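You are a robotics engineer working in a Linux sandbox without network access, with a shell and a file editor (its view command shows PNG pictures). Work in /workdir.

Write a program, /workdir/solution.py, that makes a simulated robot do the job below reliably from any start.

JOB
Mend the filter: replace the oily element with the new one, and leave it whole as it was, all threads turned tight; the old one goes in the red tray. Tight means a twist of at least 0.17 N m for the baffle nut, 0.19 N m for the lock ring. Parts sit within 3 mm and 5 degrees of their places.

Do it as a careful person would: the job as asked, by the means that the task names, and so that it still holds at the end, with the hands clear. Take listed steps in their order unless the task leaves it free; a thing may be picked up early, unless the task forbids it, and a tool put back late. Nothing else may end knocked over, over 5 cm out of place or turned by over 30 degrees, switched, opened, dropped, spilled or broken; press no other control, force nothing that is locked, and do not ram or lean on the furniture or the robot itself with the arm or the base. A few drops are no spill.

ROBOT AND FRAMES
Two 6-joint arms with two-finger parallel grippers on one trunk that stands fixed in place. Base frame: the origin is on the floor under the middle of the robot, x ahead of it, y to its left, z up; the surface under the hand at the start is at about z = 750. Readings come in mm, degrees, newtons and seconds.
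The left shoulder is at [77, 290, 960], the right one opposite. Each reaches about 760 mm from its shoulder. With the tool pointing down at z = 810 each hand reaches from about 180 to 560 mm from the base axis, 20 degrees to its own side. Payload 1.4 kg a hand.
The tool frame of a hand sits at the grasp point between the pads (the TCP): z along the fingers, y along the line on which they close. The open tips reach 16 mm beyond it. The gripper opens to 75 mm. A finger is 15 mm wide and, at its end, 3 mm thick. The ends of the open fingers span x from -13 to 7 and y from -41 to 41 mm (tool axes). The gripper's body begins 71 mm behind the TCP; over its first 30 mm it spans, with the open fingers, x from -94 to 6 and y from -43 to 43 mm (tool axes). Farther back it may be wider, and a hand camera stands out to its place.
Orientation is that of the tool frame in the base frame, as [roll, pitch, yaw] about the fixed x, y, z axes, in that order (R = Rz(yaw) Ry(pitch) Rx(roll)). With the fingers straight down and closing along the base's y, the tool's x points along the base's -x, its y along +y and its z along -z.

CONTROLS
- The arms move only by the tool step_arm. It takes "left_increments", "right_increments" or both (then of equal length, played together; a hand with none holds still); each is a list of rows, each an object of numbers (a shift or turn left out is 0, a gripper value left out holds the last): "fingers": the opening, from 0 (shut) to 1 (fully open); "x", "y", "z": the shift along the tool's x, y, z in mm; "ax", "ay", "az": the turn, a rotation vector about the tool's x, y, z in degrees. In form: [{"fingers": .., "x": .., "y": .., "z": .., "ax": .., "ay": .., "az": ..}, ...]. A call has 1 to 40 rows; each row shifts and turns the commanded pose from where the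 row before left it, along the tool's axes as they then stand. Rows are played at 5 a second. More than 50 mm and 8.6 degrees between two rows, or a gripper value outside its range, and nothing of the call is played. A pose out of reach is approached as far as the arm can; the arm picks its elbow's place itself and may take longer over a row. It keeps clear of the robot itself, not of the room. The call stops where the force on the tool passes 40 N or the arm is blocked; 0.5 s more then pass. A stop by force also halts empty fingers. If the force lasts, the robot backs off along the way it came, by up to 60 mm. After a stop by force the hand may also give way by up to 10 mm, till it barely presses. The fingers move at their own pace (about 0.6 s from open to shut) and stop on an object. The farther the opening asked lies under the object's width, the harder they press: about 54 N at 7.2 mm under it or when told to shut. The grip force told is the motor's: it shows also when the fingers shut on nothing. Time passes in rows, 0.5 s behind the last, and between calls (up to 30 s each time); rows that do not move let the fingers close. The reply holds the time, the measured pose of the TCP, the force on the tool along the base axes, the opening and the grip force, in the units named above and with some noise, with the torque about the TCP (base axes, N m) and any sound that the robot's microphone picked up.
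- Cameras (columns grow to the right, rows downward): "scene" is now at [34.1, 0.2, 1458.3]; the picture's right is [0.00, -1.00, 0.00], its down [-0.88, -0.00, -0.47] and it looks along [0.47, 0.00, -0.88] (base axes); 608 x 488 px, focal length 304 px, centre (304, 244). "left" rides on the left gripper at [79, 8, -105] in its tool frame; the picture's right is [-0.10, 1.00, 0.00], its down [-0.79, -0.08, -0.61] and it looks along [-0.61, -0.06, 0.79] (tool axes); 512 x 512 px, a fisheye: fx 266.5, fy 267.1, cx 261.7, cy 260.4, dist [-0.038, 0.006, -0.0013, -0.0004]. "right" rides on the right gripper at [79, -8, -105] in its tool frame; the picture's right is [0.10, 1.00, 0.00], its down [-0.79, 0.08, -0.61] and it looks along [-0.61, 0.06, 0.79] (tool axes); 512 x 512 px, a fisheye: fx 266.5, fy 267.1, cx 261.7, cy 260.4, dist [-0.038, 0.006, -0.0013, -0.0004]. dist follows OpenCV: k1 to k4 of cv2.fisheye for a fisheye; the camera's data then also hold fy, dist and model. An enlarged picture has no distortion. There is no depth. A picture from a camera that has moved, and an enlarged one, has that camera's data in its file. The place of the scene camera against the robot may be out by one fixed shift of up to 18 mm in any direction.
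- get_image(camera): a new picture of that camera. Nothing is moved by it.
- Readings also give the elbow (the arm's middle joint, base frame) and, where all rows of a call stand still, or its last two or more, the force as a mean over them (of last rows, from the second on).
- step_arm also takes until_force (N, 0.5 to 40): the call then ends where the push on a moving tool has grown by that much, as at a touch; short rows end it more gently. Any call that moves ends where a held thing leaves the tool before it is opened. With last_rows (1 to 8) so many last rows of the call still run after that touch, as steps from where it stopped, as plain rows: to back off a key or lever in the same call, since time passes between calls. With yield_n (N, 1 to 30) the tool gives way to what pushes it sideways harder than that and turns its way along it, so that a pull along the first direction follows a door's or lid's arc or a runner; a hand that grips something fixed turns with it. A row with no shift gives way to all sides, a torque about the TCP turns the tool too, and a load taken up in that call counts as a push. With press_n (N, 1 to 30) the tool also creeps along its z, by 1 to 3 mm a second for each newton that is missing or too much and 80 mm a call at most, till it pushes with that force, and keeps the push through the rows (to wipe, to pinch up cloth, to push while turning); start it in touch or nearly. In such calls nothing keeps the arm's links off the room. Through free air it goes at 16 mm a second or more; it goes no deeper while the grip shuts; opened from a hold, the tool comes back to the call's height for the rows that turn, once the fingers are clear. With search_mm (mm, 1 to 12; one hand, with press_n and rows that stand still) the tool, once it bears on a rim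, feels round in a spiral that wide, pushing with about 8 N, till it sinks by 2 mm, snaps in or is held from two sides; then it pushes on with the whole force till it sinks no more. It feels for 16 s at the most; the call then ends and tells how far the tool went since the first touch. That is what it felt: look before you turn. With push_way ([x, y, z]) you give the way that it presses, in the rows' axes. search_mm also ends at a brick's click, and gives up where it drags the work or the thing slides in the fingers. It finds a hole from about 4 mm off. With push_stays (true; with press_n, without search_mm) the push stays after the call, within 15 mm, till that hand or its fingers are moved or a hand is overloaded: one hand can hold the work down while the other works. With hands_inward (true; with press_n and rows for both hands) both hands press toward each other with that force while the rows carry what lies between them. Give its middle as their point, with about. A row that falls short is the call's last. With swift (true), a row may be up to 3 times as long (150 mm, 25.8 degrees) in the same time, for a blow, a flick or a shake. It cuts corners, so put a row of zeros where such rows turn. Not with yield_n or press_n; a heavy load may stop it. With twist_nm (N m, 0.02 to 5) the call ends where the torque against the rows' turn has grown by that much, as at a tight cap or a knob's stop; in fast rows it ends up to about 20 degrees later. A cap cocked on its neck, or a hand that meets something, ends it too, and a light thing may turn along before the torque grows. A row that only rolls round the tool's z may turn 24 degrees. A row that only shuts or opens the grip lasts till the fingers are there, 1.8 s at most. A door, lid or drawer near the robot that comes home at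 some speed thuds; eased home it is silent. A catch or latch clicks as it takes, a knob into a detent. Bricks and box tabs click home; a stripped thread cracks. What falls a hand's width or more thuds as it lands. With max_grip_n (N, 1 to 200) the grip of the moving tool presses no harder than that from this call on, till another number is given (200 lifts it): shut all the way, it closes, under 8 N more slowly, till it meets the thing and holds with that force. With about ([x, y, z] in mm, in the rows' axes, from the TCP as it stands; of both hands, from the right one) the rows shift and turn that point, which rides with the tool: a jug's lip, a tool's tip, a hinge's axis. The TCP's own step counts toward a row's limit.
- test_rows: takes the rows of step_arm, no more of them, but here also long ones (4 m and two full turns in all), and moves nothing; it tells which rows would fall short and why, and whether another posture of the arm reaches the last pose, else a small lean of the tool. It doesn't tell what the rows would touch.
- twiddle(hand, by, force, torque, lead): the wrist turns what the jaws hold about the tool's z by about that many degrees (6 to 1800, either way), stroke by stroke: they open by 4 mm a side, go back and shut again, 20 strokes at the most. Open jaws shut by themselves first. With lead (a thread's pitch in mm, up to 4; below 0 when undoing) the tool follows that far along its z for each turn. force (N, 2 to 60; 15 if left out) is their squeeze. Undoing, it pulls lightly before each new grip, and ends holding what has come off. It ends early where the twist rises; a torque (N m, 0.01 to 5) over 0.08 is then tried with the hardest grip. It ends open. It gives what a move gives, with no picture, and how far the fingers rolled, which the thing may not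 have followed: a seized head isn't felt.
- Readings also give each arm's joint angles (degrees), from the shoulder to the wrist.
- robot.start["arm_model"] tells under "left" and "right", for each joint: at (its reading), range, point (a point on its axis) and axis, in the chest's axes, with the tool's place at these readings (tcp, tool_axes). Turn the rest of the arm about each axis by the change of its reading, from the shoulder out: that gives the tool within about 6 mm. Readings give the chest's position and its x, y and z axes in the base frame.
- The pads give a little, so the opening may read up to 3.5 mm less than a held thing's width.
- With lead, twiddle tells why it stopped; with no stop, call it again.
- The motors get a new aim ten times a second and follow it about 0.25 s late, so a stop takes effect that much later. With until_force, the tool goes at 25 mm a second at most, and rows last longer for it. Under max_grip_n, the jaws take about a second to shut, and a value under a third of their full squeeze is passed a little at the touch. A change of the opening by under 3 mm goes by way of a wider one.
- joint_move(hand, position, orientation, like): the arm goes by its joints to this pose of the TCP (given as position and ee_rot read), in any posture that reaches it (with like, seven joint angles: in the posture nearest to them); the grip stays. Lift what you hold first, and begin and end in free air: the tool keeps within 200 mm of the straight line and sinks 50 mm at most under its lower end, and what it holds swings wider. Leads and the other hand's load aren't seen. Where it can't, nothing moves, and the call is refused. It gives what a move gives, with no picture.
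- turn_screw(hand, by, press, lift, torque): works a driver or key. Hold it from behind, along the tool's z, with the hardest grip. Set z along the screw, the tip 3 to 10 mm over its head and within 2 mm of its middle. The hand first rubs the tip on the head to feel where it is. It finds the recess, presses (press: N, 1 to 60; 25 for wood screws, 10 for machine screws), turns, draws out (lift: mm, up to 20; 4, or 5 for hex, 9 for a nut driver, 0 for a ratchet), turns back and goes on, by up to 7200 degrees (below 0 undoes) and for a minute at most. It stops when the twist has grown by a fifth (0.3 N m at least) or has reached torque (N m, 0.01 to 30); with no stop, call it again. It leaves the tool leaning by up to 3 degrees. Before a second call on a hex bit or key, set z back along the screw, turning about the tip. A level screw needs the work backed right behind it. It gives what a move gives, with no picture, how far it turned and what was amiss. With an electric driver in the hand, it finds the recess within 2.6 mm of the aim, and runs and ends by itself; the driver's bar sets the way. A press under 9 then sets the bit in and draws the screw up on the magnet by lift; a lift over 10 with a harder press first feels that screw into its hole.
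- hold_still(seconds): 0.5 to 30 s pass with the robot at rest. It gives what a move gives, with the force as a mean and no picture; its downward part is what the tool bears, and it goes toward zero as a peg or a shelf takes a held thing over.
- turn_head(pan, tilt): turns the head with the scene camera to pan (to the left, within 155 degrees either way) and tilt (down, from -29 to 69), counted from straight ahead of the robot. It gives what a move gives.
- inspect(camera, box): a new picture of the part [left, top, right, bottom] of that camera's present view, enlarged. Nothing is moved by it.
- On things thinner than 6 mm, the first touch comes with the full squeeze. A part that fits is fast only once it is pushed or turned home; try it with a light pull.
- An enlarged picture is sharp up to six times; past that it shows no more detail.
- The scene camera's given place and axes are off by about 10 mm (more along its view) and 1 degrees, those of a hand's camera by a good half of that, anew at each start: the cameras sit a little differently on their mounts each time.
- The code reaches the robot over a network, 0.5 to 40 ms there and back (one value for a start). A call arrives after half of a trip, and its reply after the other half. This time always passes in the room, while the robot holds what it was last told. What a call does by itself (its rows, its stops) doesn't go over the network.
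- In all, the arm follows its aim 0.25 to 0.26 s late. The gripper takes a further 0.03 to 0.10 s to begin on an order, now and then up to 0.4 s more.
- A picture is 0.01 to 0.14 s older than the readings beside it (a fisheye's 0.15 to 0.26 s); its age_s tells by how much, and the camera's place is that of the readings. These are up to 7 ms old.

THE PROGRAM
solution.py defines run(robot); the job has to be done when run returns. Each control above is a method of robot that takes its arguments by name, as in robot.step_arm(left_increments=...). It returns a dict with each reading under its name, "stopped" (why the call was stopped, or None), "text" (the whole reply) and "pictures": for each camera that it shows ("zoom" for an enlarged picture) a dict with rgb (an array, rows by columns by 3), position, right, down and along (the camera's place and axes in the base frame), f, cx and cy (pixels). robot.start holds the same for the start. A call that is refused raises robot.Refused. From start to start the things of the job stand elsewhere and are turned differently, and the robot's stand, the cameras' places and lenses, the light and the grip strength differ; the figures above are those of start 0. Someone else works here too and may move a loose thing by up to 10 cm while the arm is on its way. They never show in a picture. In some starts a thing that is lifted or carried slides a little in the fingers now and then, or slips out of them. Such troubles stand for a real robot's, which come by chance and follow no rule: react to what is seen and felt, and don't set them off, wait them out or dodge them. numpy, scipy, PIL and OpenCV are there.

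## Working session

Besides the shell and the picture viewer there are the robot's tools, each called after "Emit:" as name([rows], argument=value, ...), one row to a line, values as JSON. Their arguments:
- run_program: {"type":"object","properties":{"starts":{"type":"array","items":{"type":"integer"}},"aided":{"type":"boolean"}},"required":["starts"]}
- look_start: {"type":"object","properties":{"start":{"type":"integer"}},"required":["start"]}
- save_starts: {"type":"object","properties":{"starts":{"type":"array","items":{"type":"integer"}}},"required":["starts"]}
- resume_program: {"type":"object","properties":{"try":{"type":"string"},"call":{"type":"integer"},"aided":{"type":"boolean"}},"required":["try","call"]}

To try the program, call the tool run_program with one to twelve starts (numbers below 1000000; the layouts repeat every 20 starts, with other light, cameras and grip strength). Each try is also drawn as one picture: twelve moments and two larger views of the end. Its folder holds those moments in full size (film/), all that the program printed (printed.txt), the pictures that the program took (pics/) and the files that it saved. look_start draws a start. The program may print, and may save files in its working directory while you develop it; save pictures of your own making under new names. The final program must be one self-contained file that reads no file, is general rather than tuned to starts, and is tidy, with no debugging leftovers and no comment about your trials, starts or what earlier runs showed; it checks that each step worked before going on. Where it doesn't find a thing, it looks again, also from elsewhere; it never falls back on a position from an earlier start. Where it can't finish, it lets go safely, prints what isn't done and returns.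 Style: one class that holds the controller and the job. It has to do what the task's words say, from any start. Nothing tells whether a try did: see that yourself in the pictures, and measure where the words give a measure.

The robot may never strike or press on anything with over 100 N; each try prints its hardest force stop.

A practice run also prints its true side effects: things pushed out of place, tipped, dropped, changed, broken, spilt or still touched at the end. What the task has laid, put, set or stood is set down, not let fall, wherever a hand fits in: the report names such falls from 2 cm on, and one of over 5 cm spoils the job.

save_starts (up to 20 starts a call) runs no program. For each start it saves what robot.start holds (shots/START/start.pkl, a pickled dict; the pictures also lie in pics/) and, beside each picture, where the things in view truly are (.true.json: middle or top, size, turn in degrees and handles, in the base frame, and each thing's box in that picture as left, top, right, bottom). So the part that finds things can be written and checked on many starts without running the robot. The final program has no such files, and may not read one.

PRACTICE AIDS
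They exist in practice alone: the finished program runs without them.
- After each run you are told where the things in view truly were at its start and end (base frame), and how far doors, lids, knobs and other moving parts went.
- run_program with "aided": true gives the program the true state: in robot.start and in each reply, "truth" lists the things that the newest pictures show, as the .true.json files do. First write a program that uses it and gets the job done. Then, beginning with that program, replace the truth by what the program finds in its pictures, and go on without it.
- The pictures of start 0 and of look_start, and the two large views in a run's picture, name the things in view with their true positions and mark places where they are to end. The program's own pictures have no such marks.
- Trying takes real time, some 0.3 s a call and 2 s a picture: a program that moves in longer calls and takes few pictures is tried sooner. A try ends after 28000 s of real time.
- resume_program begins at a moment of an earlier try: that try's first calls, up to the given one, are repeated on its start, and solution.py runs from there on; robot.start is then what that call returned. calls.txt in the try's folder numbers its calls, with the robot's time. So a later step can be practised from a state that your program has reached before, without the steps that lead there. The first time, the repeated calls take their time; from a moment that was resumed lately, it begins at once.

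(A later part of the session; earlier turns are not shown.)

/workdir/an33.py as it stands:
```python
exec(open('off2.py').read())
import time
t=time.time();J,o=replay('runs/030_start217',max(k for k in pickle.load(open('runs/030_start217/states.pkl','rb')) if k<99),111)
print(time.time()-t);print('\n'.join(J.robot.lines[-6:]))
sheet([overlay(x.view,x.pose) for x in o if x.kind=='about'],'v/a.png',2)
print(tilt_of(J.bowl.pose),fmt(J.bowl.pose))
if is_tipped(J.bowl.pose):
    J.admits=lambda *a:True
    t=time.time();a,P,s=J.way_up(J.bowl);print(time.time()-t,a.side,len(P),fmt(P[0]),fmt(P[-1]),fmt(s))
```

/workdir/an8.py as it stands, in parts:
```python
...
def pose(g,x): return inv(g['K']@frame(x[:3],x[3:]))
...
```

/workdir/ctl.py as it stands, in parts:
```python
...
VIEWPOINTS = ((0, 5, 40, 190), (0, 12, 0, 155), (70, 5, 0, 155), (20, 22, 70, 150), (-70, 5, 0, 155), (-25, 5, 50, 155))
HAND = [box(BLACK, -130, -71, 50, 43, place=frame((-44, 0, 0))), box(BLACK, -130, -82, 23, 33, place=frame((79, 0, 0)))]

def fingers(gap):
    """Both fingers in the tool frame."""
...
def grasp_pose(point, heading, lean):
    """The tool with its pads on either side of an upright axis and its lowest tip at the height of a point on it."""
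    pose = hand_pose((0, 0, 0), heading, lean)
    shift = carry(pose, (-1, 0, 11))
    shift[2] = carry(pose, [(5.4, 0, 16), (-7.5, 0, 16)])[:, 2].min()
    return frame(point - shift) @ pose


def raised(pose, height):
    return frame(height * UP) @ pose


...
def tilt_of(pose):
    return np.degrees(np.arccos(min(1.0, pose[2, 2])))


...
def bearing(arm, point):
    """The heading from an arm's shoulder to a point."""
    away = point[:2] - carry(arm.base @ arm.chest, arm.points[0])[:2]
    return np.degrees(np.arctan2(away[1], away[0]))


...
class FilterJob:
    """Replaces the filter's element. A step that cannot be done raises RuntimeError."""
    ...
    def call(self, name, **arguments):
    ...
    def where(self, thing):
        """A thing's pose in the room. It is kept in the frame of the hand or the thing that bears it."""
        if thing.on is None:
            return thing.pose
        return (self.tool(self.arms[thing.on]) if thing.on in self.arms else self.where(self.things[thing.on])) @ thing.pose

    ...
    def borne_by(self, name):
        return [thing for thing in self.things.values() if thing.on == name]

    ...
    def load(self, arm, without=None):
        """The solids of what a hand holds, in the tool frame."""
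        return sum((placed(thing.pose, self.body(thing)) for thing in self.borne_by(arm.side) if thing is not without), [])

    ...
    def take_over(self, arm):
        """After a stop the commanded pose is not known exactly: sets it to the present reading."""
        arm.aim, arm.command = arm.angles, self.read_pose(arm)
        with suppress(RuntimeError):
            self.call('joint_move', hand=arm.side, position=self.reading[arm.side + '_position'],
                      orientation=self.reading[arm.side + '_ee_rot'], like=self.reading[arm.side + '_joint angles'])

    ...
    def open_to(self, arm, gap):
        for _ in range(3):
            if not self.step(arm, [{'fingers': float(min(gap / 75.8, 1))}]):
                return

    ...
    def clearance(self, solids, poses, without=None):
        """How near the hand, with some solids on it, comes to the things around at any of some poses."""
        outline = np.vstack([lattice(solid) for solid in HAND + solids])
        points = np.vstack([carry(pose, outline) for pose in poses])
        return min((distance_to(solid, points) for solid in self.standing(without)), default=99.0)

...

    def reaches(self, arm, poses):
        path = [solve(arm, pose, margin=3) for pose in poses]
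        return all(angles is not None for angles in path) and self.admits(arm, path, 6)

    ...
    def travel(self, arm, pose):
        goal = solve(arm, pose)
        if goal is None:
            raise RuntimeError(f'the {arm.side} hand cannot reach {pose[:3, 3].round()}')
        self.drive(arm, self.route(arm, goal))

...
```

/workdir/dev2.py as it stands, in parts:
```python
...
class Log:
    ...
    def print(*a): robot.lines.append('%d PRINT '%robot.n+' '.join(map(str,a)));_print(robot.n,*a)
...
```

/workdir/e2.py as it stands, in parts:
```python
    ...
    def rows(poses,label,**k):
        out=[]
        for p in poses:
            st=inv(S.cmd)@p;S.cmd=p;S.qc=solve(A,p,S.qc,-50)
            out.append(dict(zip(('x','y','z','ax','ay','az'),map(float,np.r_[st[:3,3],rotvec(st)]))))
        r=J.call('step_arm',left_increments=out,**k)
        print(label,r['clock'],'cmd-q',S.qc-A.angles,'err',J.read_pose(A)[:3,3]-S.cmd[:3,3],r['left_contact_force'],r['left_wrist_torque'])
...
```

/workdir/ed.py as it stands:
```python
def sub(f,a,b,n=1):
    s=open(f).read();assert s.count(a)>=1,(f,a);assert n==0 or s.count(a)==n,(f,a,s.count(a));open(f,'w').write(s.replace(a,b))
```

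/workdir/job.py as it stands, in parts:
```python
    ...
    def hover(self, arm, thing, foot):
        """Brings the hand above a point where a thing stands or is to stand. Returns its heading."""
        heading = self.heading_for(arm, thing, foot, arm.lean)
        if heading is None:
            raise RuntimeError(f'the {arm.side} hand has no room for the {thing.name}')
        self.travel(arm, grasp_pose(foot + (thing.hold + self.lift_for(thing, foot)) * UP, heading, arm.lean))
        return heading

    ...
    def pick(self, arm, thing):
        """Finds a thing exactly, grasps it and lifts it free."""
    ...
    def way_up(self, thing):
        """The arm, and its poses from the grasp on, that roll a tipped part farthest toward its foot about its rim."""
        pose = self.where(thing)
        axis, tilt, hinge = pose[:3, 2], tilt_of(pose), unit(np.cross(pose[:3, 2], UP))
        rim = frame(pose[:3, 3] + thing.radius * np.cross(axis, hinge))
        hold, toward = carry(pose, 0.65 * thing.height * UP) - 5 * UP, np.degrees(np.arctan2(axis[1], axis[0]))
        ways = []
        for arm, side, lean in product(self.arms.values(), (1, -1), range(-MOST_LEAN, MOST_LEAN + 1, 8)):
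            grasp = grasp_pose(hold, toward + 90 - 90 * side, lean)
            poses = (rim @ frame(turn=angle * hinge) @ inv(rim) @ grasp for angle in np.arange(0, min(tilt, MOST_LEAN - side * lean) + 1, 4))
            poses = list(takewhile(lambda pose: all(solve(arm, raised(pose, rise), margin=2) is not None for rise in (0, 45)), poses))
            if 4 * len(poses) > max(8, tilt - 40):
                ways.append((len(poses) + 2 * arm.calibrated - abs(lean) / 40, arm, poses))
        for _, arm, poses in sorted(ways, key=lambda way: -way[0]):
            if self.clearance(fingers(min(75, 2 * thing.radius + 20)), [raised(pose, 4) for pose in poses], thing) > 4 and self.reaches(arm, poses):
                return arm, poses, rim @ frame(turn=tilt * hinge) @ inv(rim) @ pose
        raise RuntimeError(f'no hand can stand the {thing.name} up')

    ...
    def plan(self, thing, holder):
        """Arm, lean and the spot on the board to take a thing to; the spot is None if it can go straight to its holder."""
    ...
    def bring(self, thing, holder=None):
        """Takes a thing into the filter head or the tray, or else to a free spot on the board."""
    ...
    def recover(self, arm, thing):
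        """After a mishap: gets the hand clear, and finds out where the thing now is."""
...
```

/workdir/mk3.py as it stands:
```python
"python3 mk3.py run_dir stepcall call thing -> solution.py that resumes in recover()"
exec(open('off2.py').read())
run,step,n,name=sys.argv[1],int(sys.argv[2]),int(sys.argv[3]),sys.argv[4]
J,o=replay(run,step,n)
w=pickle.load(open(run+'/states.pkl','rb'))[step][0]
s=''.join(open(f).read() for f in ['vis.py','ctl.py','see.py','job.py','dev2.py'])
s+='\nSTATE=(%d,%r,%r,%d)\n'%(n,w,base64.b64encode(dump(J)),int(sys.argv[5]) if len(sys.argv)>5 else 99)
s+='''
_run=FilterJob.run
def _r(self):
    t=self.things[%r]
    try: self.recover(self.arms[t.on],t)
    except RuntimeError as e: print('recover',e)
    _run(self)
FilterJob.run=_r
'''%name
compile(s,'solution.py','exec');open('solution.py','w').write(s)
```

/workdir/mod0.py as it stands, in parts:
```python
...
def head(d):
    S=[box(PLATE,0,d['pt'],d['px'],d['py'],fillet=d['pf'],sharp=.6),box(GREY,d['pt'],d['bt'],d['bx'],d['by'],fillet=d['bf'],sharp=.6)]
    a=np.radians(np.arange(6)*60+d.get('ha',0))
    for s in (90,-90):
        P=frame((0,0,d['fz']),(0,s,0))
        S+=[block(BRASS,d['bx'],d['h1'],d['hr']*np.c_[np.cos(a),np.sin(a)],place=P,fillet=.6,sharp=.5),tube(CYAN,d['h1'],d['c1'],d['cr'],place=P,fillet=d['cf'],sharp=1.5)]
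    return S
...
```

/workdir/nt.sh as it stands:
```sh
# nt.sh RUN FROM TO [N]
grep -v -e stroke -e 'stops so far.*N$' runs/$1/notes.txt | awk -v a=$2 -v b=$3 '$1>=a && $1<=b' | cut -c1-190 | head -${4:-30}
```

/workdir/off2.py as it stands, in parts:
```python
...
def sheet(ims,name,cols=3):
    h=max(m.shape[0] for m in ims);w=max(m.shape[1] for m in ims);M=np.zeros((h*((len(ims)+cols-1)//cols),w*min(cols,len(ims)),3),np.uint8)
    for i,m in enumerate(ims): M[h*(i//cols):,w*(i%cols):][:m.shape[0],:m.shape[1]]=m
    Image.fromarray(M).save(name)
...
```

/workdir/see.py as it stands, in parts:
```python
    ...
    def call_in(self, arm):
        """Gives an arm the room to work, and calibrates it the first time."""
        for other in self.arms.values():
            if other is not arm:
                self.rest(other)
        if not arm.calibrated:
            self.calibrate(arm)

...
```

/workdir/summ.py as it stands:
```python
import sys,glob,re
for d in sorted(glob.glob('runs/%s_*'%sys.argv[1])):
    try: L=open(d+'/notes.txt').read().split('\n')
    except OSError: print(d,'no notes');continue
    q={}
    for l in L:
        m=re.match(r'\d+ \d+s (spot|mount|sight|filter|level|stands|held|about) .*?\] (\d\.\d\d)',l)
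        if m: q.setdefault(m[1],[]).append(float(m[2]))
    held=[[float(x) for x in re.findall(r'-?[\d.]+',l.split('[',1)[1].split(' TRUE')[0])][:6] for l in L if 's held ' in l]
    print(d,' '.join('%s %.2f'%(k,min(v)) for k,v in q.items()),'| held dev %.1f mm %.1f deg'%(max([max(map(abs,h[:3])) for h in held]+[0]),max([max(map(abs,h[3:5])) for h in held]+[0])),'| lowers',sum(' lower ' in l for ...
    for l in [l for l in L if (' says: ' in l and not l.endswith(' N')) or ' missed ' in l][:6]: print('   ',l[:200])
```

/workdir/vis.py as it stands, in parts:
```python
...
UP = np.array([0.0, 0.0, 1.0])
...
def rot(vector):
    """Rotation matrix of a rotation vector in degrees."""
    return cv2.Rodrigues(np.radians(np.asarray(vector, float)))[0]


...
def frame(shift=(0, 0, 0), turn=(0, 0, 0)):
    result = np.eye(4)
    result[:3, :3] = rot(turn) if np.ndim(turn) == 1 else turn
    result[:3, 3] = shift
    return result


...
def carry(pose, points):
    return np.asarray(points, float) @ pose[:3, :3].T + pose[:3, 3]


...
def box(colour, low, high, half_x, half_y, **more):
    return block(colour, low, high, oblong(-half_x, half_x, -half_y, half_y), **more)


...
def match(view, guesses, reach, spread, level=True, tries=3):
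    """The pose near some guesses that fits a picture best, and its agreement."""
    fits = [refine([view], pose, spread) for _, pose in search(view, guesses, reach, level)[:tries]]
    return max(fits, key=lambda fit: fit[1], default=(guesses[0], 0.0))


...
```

View /workdir/v/a.png

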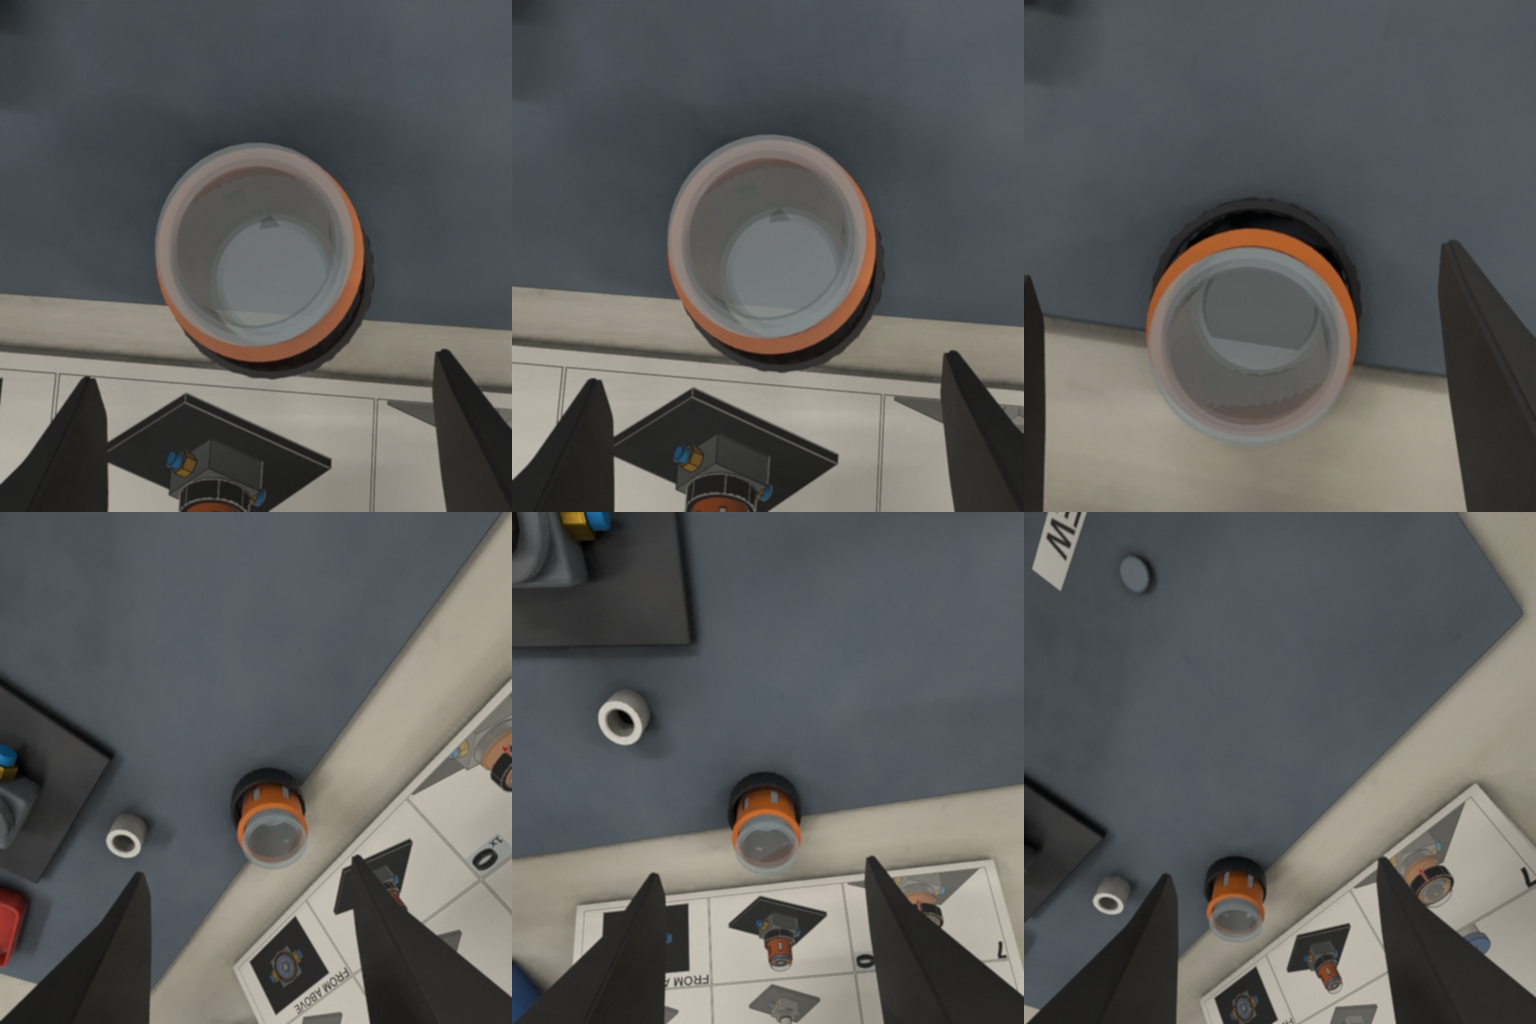

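```bash
cd /workdir && grep -n "stands bowl" runs/030_start201/notes.txt runs/030_start203/notes.txt | head; python3 - <<'EOF'
exec(open('off2.py').read())
import re
def pic(run,n,first=0):
    L=load(run);r=L[n-first][2];return r['pictures']['zoom']['rgb']
def up(im): return (255*(im/255.)**0.5).astype(np.uint8)
ims=[]
for run in ('runs/030_start201','runs/030_start203'):
    n=[int(l.split()[0]) for l in open(run+'/notes.txt') if 'stands bowl' in l][0]
    ims.append(up(pic(run,n)))
ims.append(up(pic('runs/031_start217',130,100)))
ims.append(up(cv2.resize(pic('runs/031_start217',107,100)[270:410,220:360],(512,512),interpolation=cv2.INTER_CUBIC)))
sheet(ims,'v/a.png',2)
EOF
```

```text
runs/030_start201/notes.txt:32:111 252s stands bowl [468.2 196.4 760.5][-0.  -0.3 -0. ] 0.85
runs/030_start201/notes.txt:144:476 1052s stands bowl [467.6 194.4 758.8][ 0.  -0.3 -0. ] 0.86
runs/030_start203/notes.txt:32:111 241s stands bowl [439.  224.1 760.1][ 0.4  0.2 -0. ] 0.86
runs/030_start203/notes.txt:139:451 992s stands bowl [438.8 222.5 758.8][0.4 0.3 0.1] 0.87
```

View /workdir/v/a.png

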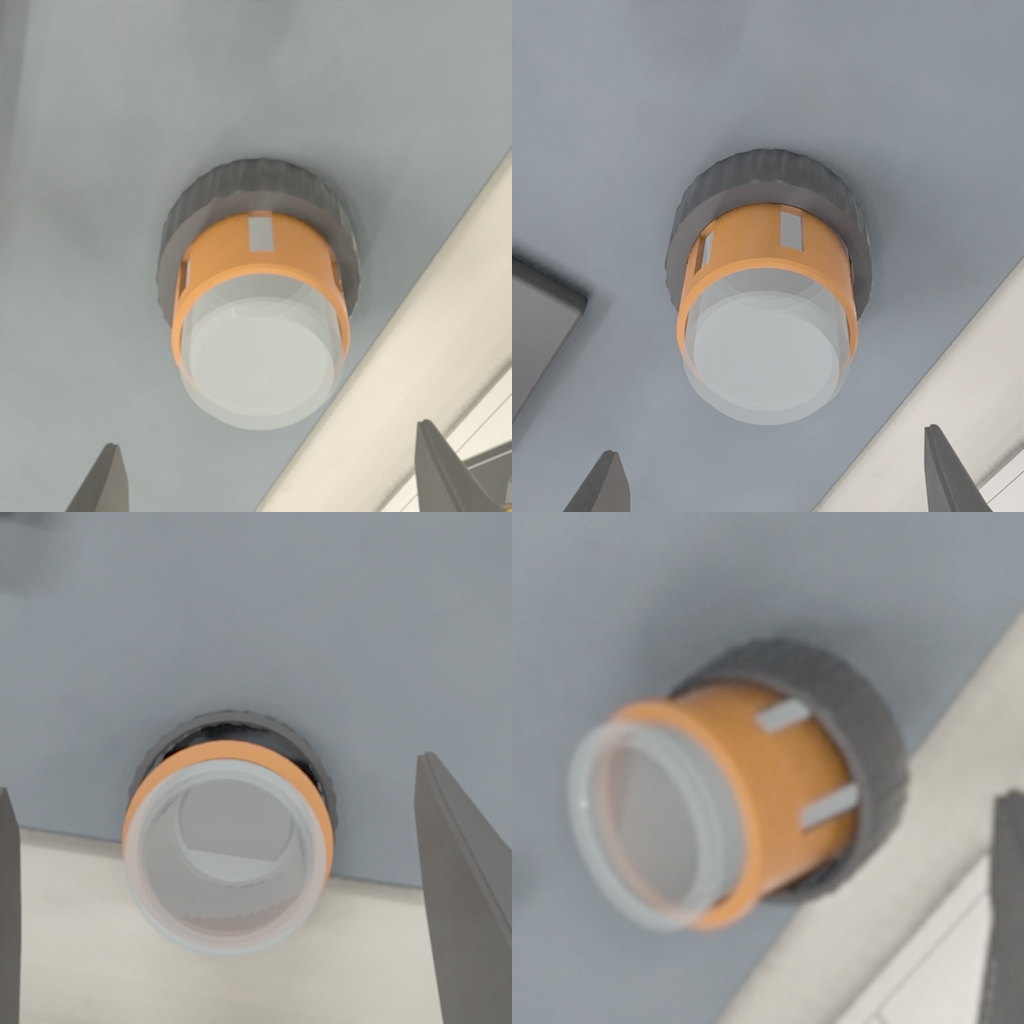

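```bash
cd /workdir; for r in 028 029 030; do python3 summ.py $r | sed -e 's/spot.*| held/held/' | cut -c1-170; done; sh nt.sh 028_start28 215 240
```

```text
runs/028_start23 held dev 0.6 mm 3.1 deg | lowers 9
runs/028_start24 held dev 1.3 mm 2.7 deg | lowers 9
runs/028_start25 held dev 1.1 mm 1.5 deg | lowers 10
runs/028_start26 held dev 0.8 mm 1.5 deg | lowers 9
runs/028_start28 held dev 1.9 mm 3.0 deg | lowers 9
    226 step_arm says: stopped in row 9 (left hand): the held thing left the tool; the commanded pose is now the measured one
    327 step_arm says: left hand out of reach, approached as far as the arm can: row 1 (row 1: the arm would meet the robot's body; short by 3.0 mm and 1.0 degrees)
    376 step_arm says: left hand out of reach, approached as far as the arm can: row 1 (row 1: the arm would meet the robot's body; short by 6.0 mm and 1.0 degrees)
    396 step_arm says: left hand out of reach, approached as far as the arm can: row 1 (row 1: the arm would meet the robot's body; short by 7.0 mm and 1.0 degrees)
    416 step_arm says: left hand out of reach, approached as far as the arm can: row 1 (row 1: the arm would meet the robot's body; short by 7.0 mm and 1.0 degrees)
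    436 step_arm says: left hand out of reach, approached as far as the arm can: row 1 (row 1: the arm would meet the robot's body; short by 7.0 mm and 1.0 degrees)
runs/028_start29 held dev 1.7 mm 1.3 deg | lowers 9
runs/028_start31 held dev 1.8 mm 2.2 deg | lowers 27
runs/028_start33 held dev 1.2 mm 1.1 deg | lowers 9
runs/028_start34 held dev 1.0 mm 1.2 deg | lowers 9
runs/028_start37 held dev 2.1 mm 4.6 deg | lowers 8
runs/028_start47 held dev 2.5 mm 1.5 deg | lowers 9
runs/028_start50 held dev 0.8 mm 2.0 deg | lowers 8
runs/029_start100 held dev 1.1 mm 1.8 deg | lowers 9
runs/029_start101 held dev 0.7 mm 1.3 deg | lowers 60
    220 step_arm says: stops so far: 1, the hardest at 40 N | stopped in row 1 (left hand): the force on the tool passed its limit at 40 N (the readings are from after th
runs/029_start102 held dev 2.1 mm 2.6 deg | lowers 8
runs/029_start108 held dev 1.2 mm 6.3 deg | lowers 10
runs/029_start109 held dev 0.8 mm 1.0 deg | lowers 12
    93 226s missed bowl 45.30
runs/029_start111 held dev 1.7 mm 8.9 deg | lowers 9
runs/029_start112 held dev 2.0 mm 1.0 deg | lowers 8
runs/029_start113 held dev 2.6 mm 1.3 deg | lowers 9
runs/029_start115 held dev 1.8 mm 1.9 deg | lowers 8
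    454 step_arm says: left hand out of reach, approached as far as the arm can: row 1 (row 1: the arm can't take that pose from this posture; short by 0.0 mm and 3.0 deg
runs/029_start116 held dev 2.7 mm 1.6 deg | lowers 9
runs/029_start118 held dev 1.3 mm 1.8 deg | lowers 9
runs/029_start119 held dev 1.7 mm 8.9 deg | lowers 8
runs/030_start201 held dev 2.2 mm 1.7 deg | lowers 8
runs/030_start202 held dev 0.9 mm 1.0 deg | lowers 8
    470 step_arm says: left hand out of reach, approached as far as the arm can: row 1 (row 1: the arm can't take that pose from this posture; short by 0.0 mm and 4.0 deg
runs/030_start203 held dev 0.9 mm 2.0 deg | lowers 9
runs/030_start204 held dev 1.8 mm 2.7 deg | lowers 9
runs/030_start205 held dev 2.7 mm 1.4 deg | lowers 7
runs/030_start206 held dev 1.7 mm 1.5 deg | lowers 9
    438 968s missed bowl 45.60
runs/030_start207 held dev 1.4 mm 1.9 deg | lowers 8
runs/030_start210 held dev 1.5 mm 1.9 deg | lowers 10
runs/030_start211 held dev 1.5 mm 1.3 deg | lowers 8
runs/030_start214 held dev 0.8 mm 1.0 deg | lowers 0
runs/030_start217 held dev 0.4 mm 0.6 deg | lowers 0
    99 step_arm says: heard: thud | stopped in row 14 (left hand): the held thing left the tool; the commanded pose is now the measured one
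runs/030_start219 held dev 1.2 mm 0.9 deg | lowers 8
    94 217s missed bowl 45.30
215 521s grip baffle [ 2.  -0.1 -4.6][ 0.1  0.9 -0. ] 31.90
219 525s held baffle [-1.4 -0.1 -0. ][-0.6  0.1 -0. ] 0.88 TRUE [372.0, 85.0, 131.0] tilt 1 rel [-2.  1.] est rel [ -0.   -0.2 131.2]
224 530s held baffle [0.2 0.1 0.1][ 0.1 -0.1 -0. ] 0.85 TRUE [273.0, 200.0, 40.0] tilt 1 rel [-101.  116.] est rel [-104.1  114.2   40.4]
226 step_arm says: stopped in row 9 (left hand): the held thing left the tool; the commanded pose is now the measured one
227 PRINT Trying again: the left hand fell short (stopped in row 9 (left hand): the held thing left the tool; the commanded pose is now the measured one).
231 539s stands baffle [281.2 229.  759.1][0.1 0.1 0. ] 0.89 TRUE [268.0, 204.0, 0.0] tilt 0 rel [-106.  120.] est rel [-108.5  118.6    0.1]
231 539s STEP put the oily element in the red tray
```

```bash
cd /workdir && python3 - <<'EOF'
from lib0 import load
L=load('runs/030_start217')
for n in range(94,101):
    name,k,r,_=L[n]
    print(n,name,len(k.get('left_increments',[])),r.get('clock'),r.get('left_position'),r.get('left_finger_gap'),r.get('left_gripper_force'),r.get('left_contact_force'))
for row in L[99][1]['left_increments']: print(list(row.values()))
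EOF
```

```text
94 step_arm 1 221.7 [426.9, 49.9, 882.3] 41.0 20.7 [-0.8, 0.5, 2.5]
95 step_arm 6 223.5 [426.9, 50.4, 890.3] 41.0 20.8 [0.1, 0.0, -2.5]
96 step_arm 13 226.6 [425.5, 53.1, 956.0] 41.0 21.6 [-4.8, 2.2, -3.2]
97 hold_still 0 227.6 [425.6, 53.1, 956.0] 41.0 21.1 [-5.1, 3.0, -3.2]
98 inspect 0 None None None None None
99 step_arm 19 231.1 [414.4, 227.8, 960.3] 13.9 0.0 [-1.4, 0.1, -1.4]
100 joint_move 0 231.8 [414.6, 228.8, 960.2] 0.1 31.2 [0.7, -1.3, 1.1]
[1.1, -0.1, 0.9, 0.1, 0.3, -0.0]
[-1.4, 0.1, -7.6, -0.0, 0.3, -0.0]
[-0.0, -0.0, -0.0, -0.0, 0.0, -0.0]
[8.0, 22.1, -7.4, -0.7, -0.8, -2.9]
[8.9, 20.6, -2.7, -0.7, -0.1, -3.2]
[9.1, 20.5, -2.4, -0.7, 0.0, -2.7]
[9.6, 20.1, -2.0, -0.8, -0.0, -2.8]
[10.0, 19.6, -1.6, -0.6, -0.0, -2.7]
[10.5, 19.1, -1.4, -0.8, -0.0, -2.8]
[10.8, 18.6, -0.9, -0.7, -0.1, -2.8]
[11.2, 18.1, -0.5, -0.7, 0.0, -2.7]
[0.0, 0.0, 0.0, -0.0, 0.0, -0.0]
[3.8, -0.5, 26.9, -0.0, 1.1, -0.0]
[3.2, -6.1, 20.1, 0.2, 0.0, 0.8]
[4.6, -0.4, 19.6, -0.0, 0.0, -0.0]
[5.9, -0.7, 19.0, -0.0, 0.0, -0.0]
[7.1, -0.2, 18.4, -0.0, 0.0, -0.0]
[-0.0, -0.0, -0.0, -0.0, 0.0, -0.0]
[-0.0, -0.0, -0.0, -0.0, 0.0, -0.0]
```

```bash
cd /workdir && python3 - <<'EOF'
import glob,re,numpy as np
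for d in sorted(glob.glob('runs/02[589]_*')+glob.glob('runs/02[67]_*')):
    try: L=open(d+'/notes.txt').read().split('\n')
    except OSError: continue
    prev=None;out=[]
    for l in L:
        if ' grip ' in l: prev=None
        m=re.match(r'(\d+) \d+s held (.*?) \[(.*?)\]\[(.*?)\] (\S+) TRUE \[(.*?)\] tilt (\S+) rel \[(.*?)\] est rel \[(.*?)\]',l)
        if m:
            T=np.array(eval(m[6]));rel=np.array(m[8].split(),float);est=np.array(m[9].split(),float)
            e=np.r_[est[:2]-rel,est[2]-T[2]];dev=np.array(m[3].split(),float);r=np.array(m[4].split(),float)
            if abs(e[2])>3.2 or (prev is not None and (abs(dev).max()>1.2 or abs(r[:2]).max()>3 or abs(e[2]-prev[2])>2.5)):
                out.append('%s %s%s dev %s %s q %s err %s tilt %s'%(m[1],m[2],'*' if prev is None else '',dev,r,m[5],e.round(1),m[7]))
            prev=e
    if out: print(d);print('   '+'\n   '.join(out[:5]))
EOF
```

```text
runs/025_start19
   276 oily element dev [-0.4  0.   0.2] [-0.3  0.3 -0. ] q 0.75 err [ 2.6 -1.8  3.2] tilt 1
runs/027_start22
   223 baffle nut dev [ 1.9 -0.  -0.2] [ 0.7 -2.3 -0. ] q 0.73 err [1.4 1.7 2.5] tilt 0
   489 bowl* dev [ 2.  -0.6  0.4] [-0.3 -1.1  0. ] q 0.83 err [2.4 1.7 3.6] tilt 2
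   494 bowl dev [0.  0.1 0.2] [ 0.1 -0.2  0. ] q 0.84 err [ 1.1 -0.5  0.9] tilt 0
runs/028_start29
   104 bowl dev [-0.4  0.1  0.4] [-0.2 -0.2  0. ] q 0.78 err [0.6 3.2 3.3] tilt 1
   462 bowl* dev [-1.1  0.4  0. ] [0.6 0.6 0. ] q 0.77 err [2.1 3.5 3.4] tilt 1
   466 bowl dev [ 0.  -0.1  0. ] [-0.1 -0.   0. ] q 0.83 err [0.4 0.  0.7] tilt 1
runs/028_start31
   244 oily element dev [-0.1  0.1  0.1] [ 0.1 -0.  -0. ] q 0.85 err [-3.9 -2.2  3. ] tilt 2
   295 new element dev [ 0.7 -0.  -1.8] [ 0.1  0.8 -0. ] q 0.69 err [ 0.9 -0.5 -0.8] tilt 0
runs/028_start33
   291 baffle dev [-0.  -0.1  0. ] [-0.2  0.2  0. ] q 0.96 err [ 1.6  0.5 -1.2] tilt 1
runs/028_start37
   199 baffle nut dev [-0.1 -0.7 -0.1] [-3.5  0.5  0. ] q 0.75 err [-4.2  0.7  1.3] tilt 0
   320 baffle nut dev [-0.6 -0.9  0. ] [-3.4  2.8  0. ] q 0.79 err [ 1.7 -2.9 -2.1] tilt 0
   323 baffle nut dev [-0.1  1.1 -0. ] [4.6 0.8 0. ] q 0.79 err [ 1.9 -0.7 -1.6] tilt 5
runs/028_start47
   220 baffle dev [-0.1  0.6 -2.5] [0.1 0.  0. ] q 0.88 err [0.5 0.4 0.8] tilt 1
runs/029_start102
   335 new element dev [ 0.7 -1.3 -2.1] [-1.1 -0.   0. ] q 0.73 err [ 1.1 -0.9 -0.8] tilt 2
   385 baffle nut* dev [-0.4  0.9 -0.2] [ 1.2  0.8 -0. ] q 0.75 err [-8.1  0.9  3.5] tilt 1
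runs/029_start108
   362 baffle nut* dev [-1.   0.5 -0.1] [ 0.6  0.6 -0. ] q 0.82 err [-4.5  2.3  3.7] tilt 1
   373 baffle nut dev [-0.5  0.1 -0. ] [ 1.5  6.3 -0. ] q 0.77 err [-3.1  2.   4.4] tilt 6
runs/029_start109
   324 baffle dev [-0.  0. -0.] [ 0.2 -0.1 -0. ] q 0.89 err [ 0.2  0.7 -0.3] tilt 0
   345 baffle nut* dev [-0.5  0.8 -0.1] [ 0.1  0.7 -0. ] q 0.83 err [-3.9  3.8  3.5] tilt 0
   500 bowl dev [-0.   0.1 -0.1] [ 0.1  0.  -0. ] q 0.80 err [-0.3  0.6 -0.3] tilt 0
runs/029_start111
   358 baffle nut* dev [-0.3  0.  -0.1] [-0.8  1.7  0. ] q 0.66 err [-3.2  2.1  3.5] tilt 2
   361 baffle nut dev [ 0.2  0.7 -0.1] [ 2.2 -0.5 -0. ] q 0.80 err [-2.6  0.4  3.5] tilt 2
   369 baffle nut dev [-0.   0.7 -0.1] [8.9 0.1 0. ] q 0.81 err [-3.1  0.3  4.3] tilt 9
runs/029_start112
   307 new element dev [ 0.9 -0.6 -2. ] [0.9 0.8 0. ] q 0.74 err [ 1.7 -0.9 -1.7] tilt 0
runs/029_start116
   315 new element dev [ 1.2 -1.1 -2.7] [ 1.   1.6 -0. ] q 0.60 err [ 1.  -1.4 -2.6] tilt 1
runs/029_start119
   305 baffle nut* dev [0.2 1.7 0.1] [ 8.9 -5.  -0. ] q 0.74 err [-1.3  1.6  6. ] tilt 10
   308 baffle nut dev [-0.1  0.   0. ] [ 0.1  0.3 -0. ] q 0.81 err [-2.3  0.6  5.3] tilt 10
   311 baffle nut dev [-0.  0.  0.] [ 0.1  0.  -0. ] q 0.81 err [-2.2  0.9  2. ] tilt 1
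```

```bash
cd /workdir && cat ed.py && cat > p5.py <<'EOF'
from ed import sub
sub('ctl.py','''    def reaches(self, arm, poses):
''','''    def stays_over_board(self, arm, poses):
        """Whether hand and wrist keep to the space over the board and between it and the shoulder, which is known to be free."""
        shoulder = carry(arm.chest, arm.points[0])[:2].astype(np.float32)
        outline = cv2.convexHull(np.vstack([self.board[:, 0], shoulder]))
        return all(cv2.pointPolygonTest(outline, carry(pose, WRIST)[:2].tolist(), True) > -20 for pose in poses)

    def reaches(self, arm, poses):
''')
sub('ctl.py','''HAND = [box(''','''WRIST = (-44, 0, -200)
HAND = [box(''')
sub('job.py','''            if 4 * len(poses) > max(8, tilt - 40):
''','''            if 4 * len(poses) > max(8, tilt - balance + 10) and self.stays_over_board(arm, poses):
''')
sub('job.py','''        ways = []
''','''        ways, balance = [], np.degrees(np.arctan2(2 * thing.radius, thing.height))
''')
EOF
python3 p5.py && cat > dev4.py <<'EOF'


# ---- DEV: injected drops
import random
_step=FilterJob.step
def _drop_step(J,arm,rows,**o):
    held=J.borne_by(arm.side);D=J.__dict__.setdefault('D',{'plan':{},'rng':random.Random(int(J.robot.start['left_position'][0]*1000+J.robot.start['left_position'][1]*10))})
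    if held and len(rows)>=5 and D.get('on'):
        t=held[0];key=(t.name,D['on'])
        if key not in D['plan']: D['plan'][key]=D['rng'].choice([1,2,2,2,3]) if D['rng'].random()<0.35 else -1
        D['plan'][key]-=1
        if D['plan'][key]==0:
            k=D['rng'].randrange(2,min(len(rows)-2,22));rows=[dict(r) for r in rows[:k+2]];rows[k]['fingers']=(t.width+5)/75.8
            _step(J,arm,rows,**o);J.call('step_arm',**{arm.side+'_increments':[{'fingers':0.0}]});J.take_over(arm)
            print('DROP',t.name,(J.where(t)[:3,3]-J.head.pose[:3,3]).round())
            return 'the held thing left the tool'
    return _step(J,arm,rows,**o)
FilterJob.step=_drop_step
def _knock(J):
    t=J.new;arm,arm.lean,spot=J.plan(t,None);J.call_in(arm);arm,arm.lean,spot=J.plan(t,None);J.call_in(arm);J.pick(arm,t);J.hover(arm,t,spot)
    rng=J.D['rng']
    for _ in range(30):
        p=grasp_pose(spot+28*UP,bearing(arm,spot)+rng.uniform(-80,80),62)
        p=grasp_pose(spot+30*UP,bearing(arm,spot)+rng.uniform(-80,80),arm.lean)
        p=p@frame(turn=rot(rng.uniform(0,360)*UP)[:,0]*rng.uniform(33,40))
        if tilt_of(p@t.pose)>33 and p[2,2]<-0.72 and J.reaches(arm,[p,raised(p,30)]) and J.stays_over_board(arm,[p]) and J.clearance(fingers(60),[p])>10: break
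    else: p=grasp_pose(spot+30*UP,bearing(arm,spot),arm.lean)
    J.travel(arm,p);J.open_to(arm,40);J.open_to(arm,0);print('KNOCK',tilt_of(J.where(t)).round())
    try: J.recover(arm,t)
    except RuntimeError as e: print('recover',e)
    J.bring(t)
_steps=FilterJob.steps
def _drop_steps(J):
    def wrap(w,f):
        def g():
            if 'D' in J.__dict__: J.D['on']=w
            f()
        return (w,g)
    S=_steps(J);S=S[:1]+[('knock',lambda:_knock(J))]+[wrap(w,f) for w,f in S[1:]]
    return S
FilterJob.steps=_drop_steps
EOF
cat vis.py ctl.py see.py job.py dev2.py dev4.py > solution.py && python3 -c "
import solution" && echo ok
```

```text
def sub(f,a,b,n=1):
    s=open(f).read();assert s.count(a)>=1,(f,a);assert n==0 or s.count(a)==n,(f,a,s.count(a));open(f,'w').write(s.replace(a,b))
ok
```

```bash
cd /workdir && python3 an33.py 2>&1 | tail -3; cat vis.py ctl.py see.py job.py dev2.py dev4.py > solution.py; cat >> solution.py <<'EOF'
FilterJob.steps=lambda J:_steps(J)[:1]+[('knock%d'%i,lambda:_knock(J)) for i in range(3)]
EOF
python3 -c "import solution"
```

```text
107 238s about bowl [462.6 239.3 774.6][  47.1   26.  -113. ] 0.73
44.86927067700852 [462.6 239.3 774.6][  47.1   26.  -113. ]
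0.44872593879699707 left 12 [446.5 212.7 813.4][-139.   -78.3  -39.9] [469.4 250.6 803.8][151.1  85.1 -15.9] [467.  246.7 753.8][   0.     0.  -120.2]
```

Emit:
run_program(starts=[120,123,127,132,135,138], aided=true)

```text
start 120: the program ran to its end; ended at 166 s after 108 calls; force stops 0; side effects: none; picture: runs/032_start120/film.png
truly, at the start (base frame, mm): filter head middle [368.0, 60.0, 812.0], turned -80.0 degrees; new element middle [479.0, 135.0, 772.0], turned 27.0 degrees; baffle middle [368.0, 60.0, 849.0], turned -80.0 degrees; filter bowl middle [368.0, 60.0, 843.0], turned -80.0 degrees; bowl guard middle [368.0, 60.0, 838.0], turned -80.0 degrees; baffle nut middle [368.0, 60.0, 859.0], turned -80.0 degrees; lock ring middle [368.0, 60.0, 813.0], turned -80.0 degrees; red tray top [562.0, -158.0, 763.0], turned -46.0 degrees; air filter leaflet middle [564.0, 326.0, 883.0], turned -45.0 degrees; filter kit board middle [445.0, 35.0, 757.0], turned -46.0 degrees; scrap tray middle [562.0, -158.0, 771.0], turned -46.0 degrees
truly, at the end (base frame, mm): filter head middle [368.0, 60.0, 812.0], turned -80.0 degrees; new element middle [400.0, 223.0, 772.0], turned 28.0 degrees; baffle middle [368.0, 60.0, 849.0], turned -80.0 degrees; filter bowl middle [368.0, 60.0, 843.0], turned -80.0 degrees; bowl guard middle [368.0, 60.0, 838.0], turned -80.0 degrees; baffle nut middle [368.0, 60.0, 859.0], turned -80.0 degrees; lock ring middle [368.0, 60.0, 813.0], turned -80.0 degrees; oily element middle [368.0, 60.0, 832.0], turned -80.0 degrees; red tray top [562.0, -158.0, 763.0], turned -46.0 degrees; air filter leaflet middle [564.0, 326.0, 883.0], turned -45.0 degrees; batch press air lever middle [294.0,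 746.0, 794.0], turned to 0.0 degrees (shut 90.0, open 0.0)
truly, parts that move: batch press air lever turns from 90 (shut) to 0 (open) degrees: 0 at the start, 0 to 0 on the way, 0 at the end
58 KNOCK 38.0
79 KNOCK 36.0
98 KNOCK 35.0
103 The filter has its new element and is closed tight; the oily one is in the red tray.

start 123: the program ran to its end; ended at 174 s after 137 calls; force stops 0; side effects: none; picture: runs/032_start123/film.png
truly, at the start (base frame, mm): filter head middle [434.0, 57.0, 812.0], turned -56.0 degrees; new element middle [355.0, 233.0, 772.0], turned -86.0 degrees; filter bowl middle [434.0, 57.0, 843.0], turned -56.0 degrees; bowl guard middle [434.0, 57.0, 838.0], turned -56.0 degrees; lock ring middle [434.0, 57.0, 813.0], turned -56.0 degrees; red tray top [544.0, -79.0, 763.0], turned -45.0 degrees; filter kit board middle [425.0, 112.0, 757.0], turned -45.0 degrees; scrap tray middle [544.0, -79.0, 771.0], turned -45.0 degrees; air filter leaflet middle [617.0, 370.0, 883.0], turned -45.0 degrees
truly, at the end (base frame, mm): filter head middle [434.0, 57.0, 812.0], turned -56.0 degrees; new element middle [307.0, 140.0, 772.0], turned -158.0 degrees; baffle middle [434.0, 57.0, 849.0], turned -56.0 degrees; filter bowl middle [434.0, 57.0, 843.0], turned -56.0 degrees; bowl guard middle [434.0, 57.0, 838.0], turned -56.0 degrees; baffle nut middle [434.0, 57.0, 859.0], turned -56.0 degrees; lock ring middle [434.0, 57.0, 813.0], turned -56.0 degrees; oily element middle [434.0, 57.0, 832.0], turned -56.0 degrees; red tray top [544.0, -79.0, 763.0], turned -45.0 degrees; air filter leaflet middle [617.0, 370.0, 883.0], turned -45.0 degrees; filter kit board middle [425.0, 112.0, 757.0], turned -45.0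 degrees; batch press air lever middle [329.0, 782.0, 794.0], turned to 0.0 degrees (shut 90.0, open 0.0)
truly, parts that move: batch press air lever turns from 90 (shut) to 0 (open) degrees: 0 at the start, 0 to 0 on the way, 0 at the end
64 KNOCK 38.0
97 KNOCK 36.0
127 KNOCK 36.0
132 The filter has its new element and is closed tight; the oily one is in the red tray.

start 127: the program ran to its end; ended at 171 s after 104 calls; force stops 0; side effects: none; picture: runs/032_start127/film.png
truly, at the start (base frame, mm): filter head middle [409.0, -25.0, 812.0], turned -64.0 degrees; new element middle [316.0, 165.0, 772.0], turned 15.0 degrees; baffle middle [409.0, -25.0, 849.0], turned -64.0 degrees; filter bowl middle [409.0, -25.0, 843.0], turned -64.0 degrees; bowl guard middle [409.0, -25.0, 838.0], turned -64.0 degrees; baffle nut middle [409.0, -25.0, 859.0], turned -64.0 degrees; lock ring middle [409.0, -25.0, 813.0], turned -64.0 degrees; red tray top [550.0, -205.0, 763.0], turned -45.0 degrees; filter kit board middle [430.0, -14.0, 757.0], turned -45.0 degrees; scrap tray middle [550.0, -205.0, 771.0], turned -45.0 degrees; air filter leaflet middle [544.0, 304.0, 883.0], turned -45.0 degrees
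truly, at the end (base frame, mm): filter head middle [409.0, -25.0, 812.0], turned -64.0 degrees; new element middle [438.0, -166.0, 772.0], turned 120.0 degrees; baffle middle [409.0, -25.0, 849.0], turned -64.0 degrees; filter bowl middle [409.0, -25.0, 843.0], turned -64.0 degrees; bowl guard middle [409.0, -25.0, 838.0], turned -64.0 degrees; baffle nut middle [409.0, -25.0, 859.0], turned -64.0 degrees; lock ring middle [409.0, -25.0, 813.0], turned -64.0 degrees; oily element middle [409.0, -25.0, 832.0], turned -64.0 degrees; red tray top [550.0, -205.0, 763.0], turned -45.0 degrees; air filter leaflet middle [544.0, 304.0, 883.0], turned -45.0 degrees; batch press air lever middle [258.0, 711.0, 794.0], turned to 0.0 degrees (shut 90.0, open 0.0); scrap tray middle [550.0, -205.0, 771.0], turned -45.0 degrees; piping chart middle [664.0, 466.0, 867.0], turned -45.0 degrees
truly, parts that move: batch press air lever turns from 90 (shut) to 0 (open) degrees: 0 at the start, 0 to 0 on the way, 0 at the end
55 KNOCK 38.0
74 KNOCK 35.0
94 KNOCK 33.0
99 The filter has its new element and is closed tight; the oily one is in the red tray.

start 132: the program ran to its end; ended at 351 s after 314 calls; force stops 0; side effects: none; picture: runs/032_start132/film.png
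truly, at the start (base frame, mm): filter head middle [373.0, 110.0, 812.0], turned -24.0 degrees; new element middle [225.0, 53.0, 772.0], turned -89.0 degrees; baffle middle [373.0, 110.0, 849.0], turned -24.0 degrees; filter bowl middle [373.0, 110.0, 843.0], turned -24.0 degrees; bowl guard middle [373.0, 110.0, 838.0], turned -24.0 degrees; baffle nut middle [373.0, 110.0, 859.0], turned -24.0 degrees; lock ring middle [373.0, 110.0, 813.0], turned -24.0 degrees; red tray top [499.0, -174.0, 763.0], turned -46.0 degrees; filter kit board middle [384.0, 20.0, 757.0], turned -46.0 degrees; scrap tray middle [499.0, -174.0, 771.0], turned -46.0 degrees; air filter leaflet middle [580.0, 268.0, 883.0], turned -45.0 degrees
truly, at the end (base frame, mm): filter head middle [373.0, 110.0, 812.0], turned -24.0 degrees; new element middle [805.0, 7.0, 764.0], turned -143.0 degrees; baffle middle [373.0, 110.0, 849.0], turned -24.0 degrees; filter bowl middle [373.0, 110.0, 843.0], turned -24.0 degrees; bowl guard middle [373.0, 110.0, 838.0], turned -24.0 degrees; baffle nut middle [373.0, 110.0, 859.0], turned -24.0 degrees; lock ring middle [373.0, 110.0, 813.0], turned -24.0 degrees; red tray top [499.0, -174.0, 763.0], turned -46.0 degrees; batch press air lever middle [294.0, 676.0, 794.0], turned to 0.0 degrees (shut 90.0, open 0.0); air filter leaflet middle [580.0, 268.0, 883.0], turned -45.0 degrees; scrap tray middle [499.0, -174.0, 771.0], turned -46.0 degrees
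truly, parts that move: batch press air lever turns from 90 (shut) to 0 (open) degrees: 0 at the start, 0 to 0 on the way, 0 at the end
81 KNOCK 33.0
104 KNOCK 35.0
127 KNOCK 37.0
159 Trying again: no hand can stand the new element up.
172 Trying again: no hand can stand the new element up.
182 Trying again: no hand can stand the new element up.
191 Trying again: no hand can stand the new element up.
252 Trying again: the right hand has no clear way.
260 Trying again: the left hand fell short (out of reach).
268 Trying again: the left hand fell short (out of reach).
276 Trying again: the left hand fell short (out of reach).
284 Trying again: the left hand fell short (out of reach).
292 Trying again: the left hand fell short (out of reach).
300 Trying again: the left hand fell short (out of reach).
308 Trying again: the left hand fell short (out of reach).
308 Stopped: the new element could not be brought to its place. Not done: knock2.

start 135: the program ran to its end; ended at 183 s after 112 calls; force stops 0; side effects: none; picture: runs/032_start135/film.png
truly, at the start (base frame, mm): filter head middle [443.0, 98.0, 812.0], turned -99.0 degrees; new element middle [572.0, 162.0, 772.0], turned 44.0 degrees; filter bowl middle [443.0, 98.0, 843.0], turned -99.0 degrees; bowl guard middle [443.0, 98.0, 838.0], turned -99.0 degrees; baffle nut middle [443.0, 98.0, 859.0], turned -99.0 degrees; lock ring middle [443.0, 98.0, 813.0], turned -99.0 degrees; red tray top [577.0, -96.0, 763.0], turned -46.0 degrees; filter kit board middle [461.0, 97.0, 757.0], turned -46.0 degrees; scrap tray middle [577.0, -96.0, 771.0], turned -46.0 degrees; air filter leaflet middle [650.0, 339.0, 883.0], turned -45.0 degrees
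truly, at the end (base frame, mm): filter head middle [443.0, 98.0, 812.0], turned -99.0 degrees; new element middle [432.0, 232.0, 772.0], turned 2.0 degrees; baffle middle [443.0, 98.0, 849.0], turned -99.0 degrees; filter bowl middle [443.0, 98.0, 843.0], turned -99.0 degrees; bowl guard middle [443.0, 98.0, 838.0], turned -99.0 degrees; baffle nut middle [443.0, 98.0, 859.0], turned -99.0 degrees; lock ring middle [443.0, 98.0, 813.0], turned -99.0 degrees; oily element middle [443.0, 98.0, 832.0], turned -99.0 degrees; red tray top [577.0, -96.0, 763.0], turned -46.0 degrees; air filter leaflet middle [650.0, 339.0, 883.0], turned -45.0 degrees; batch press air lever middle [365.0, 746.0, 794.0], turned to 0.0 degrees (shut 90.0, open 0.0); filter kit board middle [461.0, 97.0, 757.0], turned -46.0 degrees
truly, parts that move: batch press air lever turns from 90 (shut) to 0 (open) degrees: 0 at the start, 0 to 0 on the way, 0 at the end; batch press trigger slides from 0 (shut) to 3 (open) mm: -0 at the start, -0 to -0 on the way, -0 at the end
59 KNOCK 38.0
80 KNOCK 33.0
102 KNOCK 38.0
107 The filter has its new element and is closed tight; the oily one is in the red tray.

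start 138: the program ran to its end; ended at 171 s after 120 calls; force stops 0; side effects: none; picture: runs/032_start138/film.png
truly, at the start (base frame, mm): filter head middle [359.0, 6.0, 812.0], turned -46.0 degrees; new element middle [240.0, 89.0, 772.0], turned -160.0 degrees; baffle middle [359.0, 6.0, 849.0], turned -46.0 degrees; filter bowl middle [359.0, 6.0, 843.0], turned -46.0 degrees; bowl guard middle [359.0, 6.0, 838.0], turned -46.0 degrees; baffle nut middle [359.0, 6.0, 859.0], turned -46.0 degrees; lock ring middle [359.0, 6.0, 813.0], turned -46.0 degrees; red tray top [477.0, -145.0, 763.0], turned -46.0 degrees; filter kit board middle [361.0, 48.0, 757.0], turned -46.0 degrees; scrap tray middle [477.0, -145.0, 771.0], turned -46.0 degrees; air filter leaflet middle [544.0, 304.0, 883.0], turned -45.0 degrees
truly, at the end (base frame, mm): filter head middle [359.0, 6.0, 812.0], turned -46.0 degrees; new element middle [348.0, 180.0, 772.0], turned -70.0 degrees; baffle middle [359.0, 6.0, 849.0], turned -46.0 degrees; filter bowl middle [359.0, 6.0, 843.0], turned -46.0 degrees; bowl guard middle [359.0, 6.0, 838.0], turned -46.0 degrees; baffle nut middle [359.0, 6.0, 859.0], turned -46.0 degrees; lock ring middle [359.0, 6.0, 813.0], turned -46.0 degrees; oily element middle [359.0, 6.0, 832.0], turned -46.0 degrees; red tray top [477.0, -145.0, 763.0], turned -46.0 degrees; air filter leaflet middle [544.0, 304.0, 883.0], turned -45.0 degrees; batch press air lever middle [258.0, 711.0, 794.0], turned to 0.0 degrees (shut 90.0, open 0.0); scrap tray middle [477.0, -145.0, 771.0], turned -46.0 degrees; piping chart middle [664.0, 466.0, 867.0], turned -45.0 degrees; filter kit board middle [361.0, 48.0, 757.0], turned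 -46.0 degrees
truly, parts that move: batch press air lever turns from 90 (shut) to 0 (open) degrees: 0 at the start, 0 to 0 on the way, 0 at the end
70 KNOCK 36.0
91 KNOCK 35.0
110 KNOCK 35.0
115 The filter has its new element and is closed tight; the oily one is in the red tray.
```

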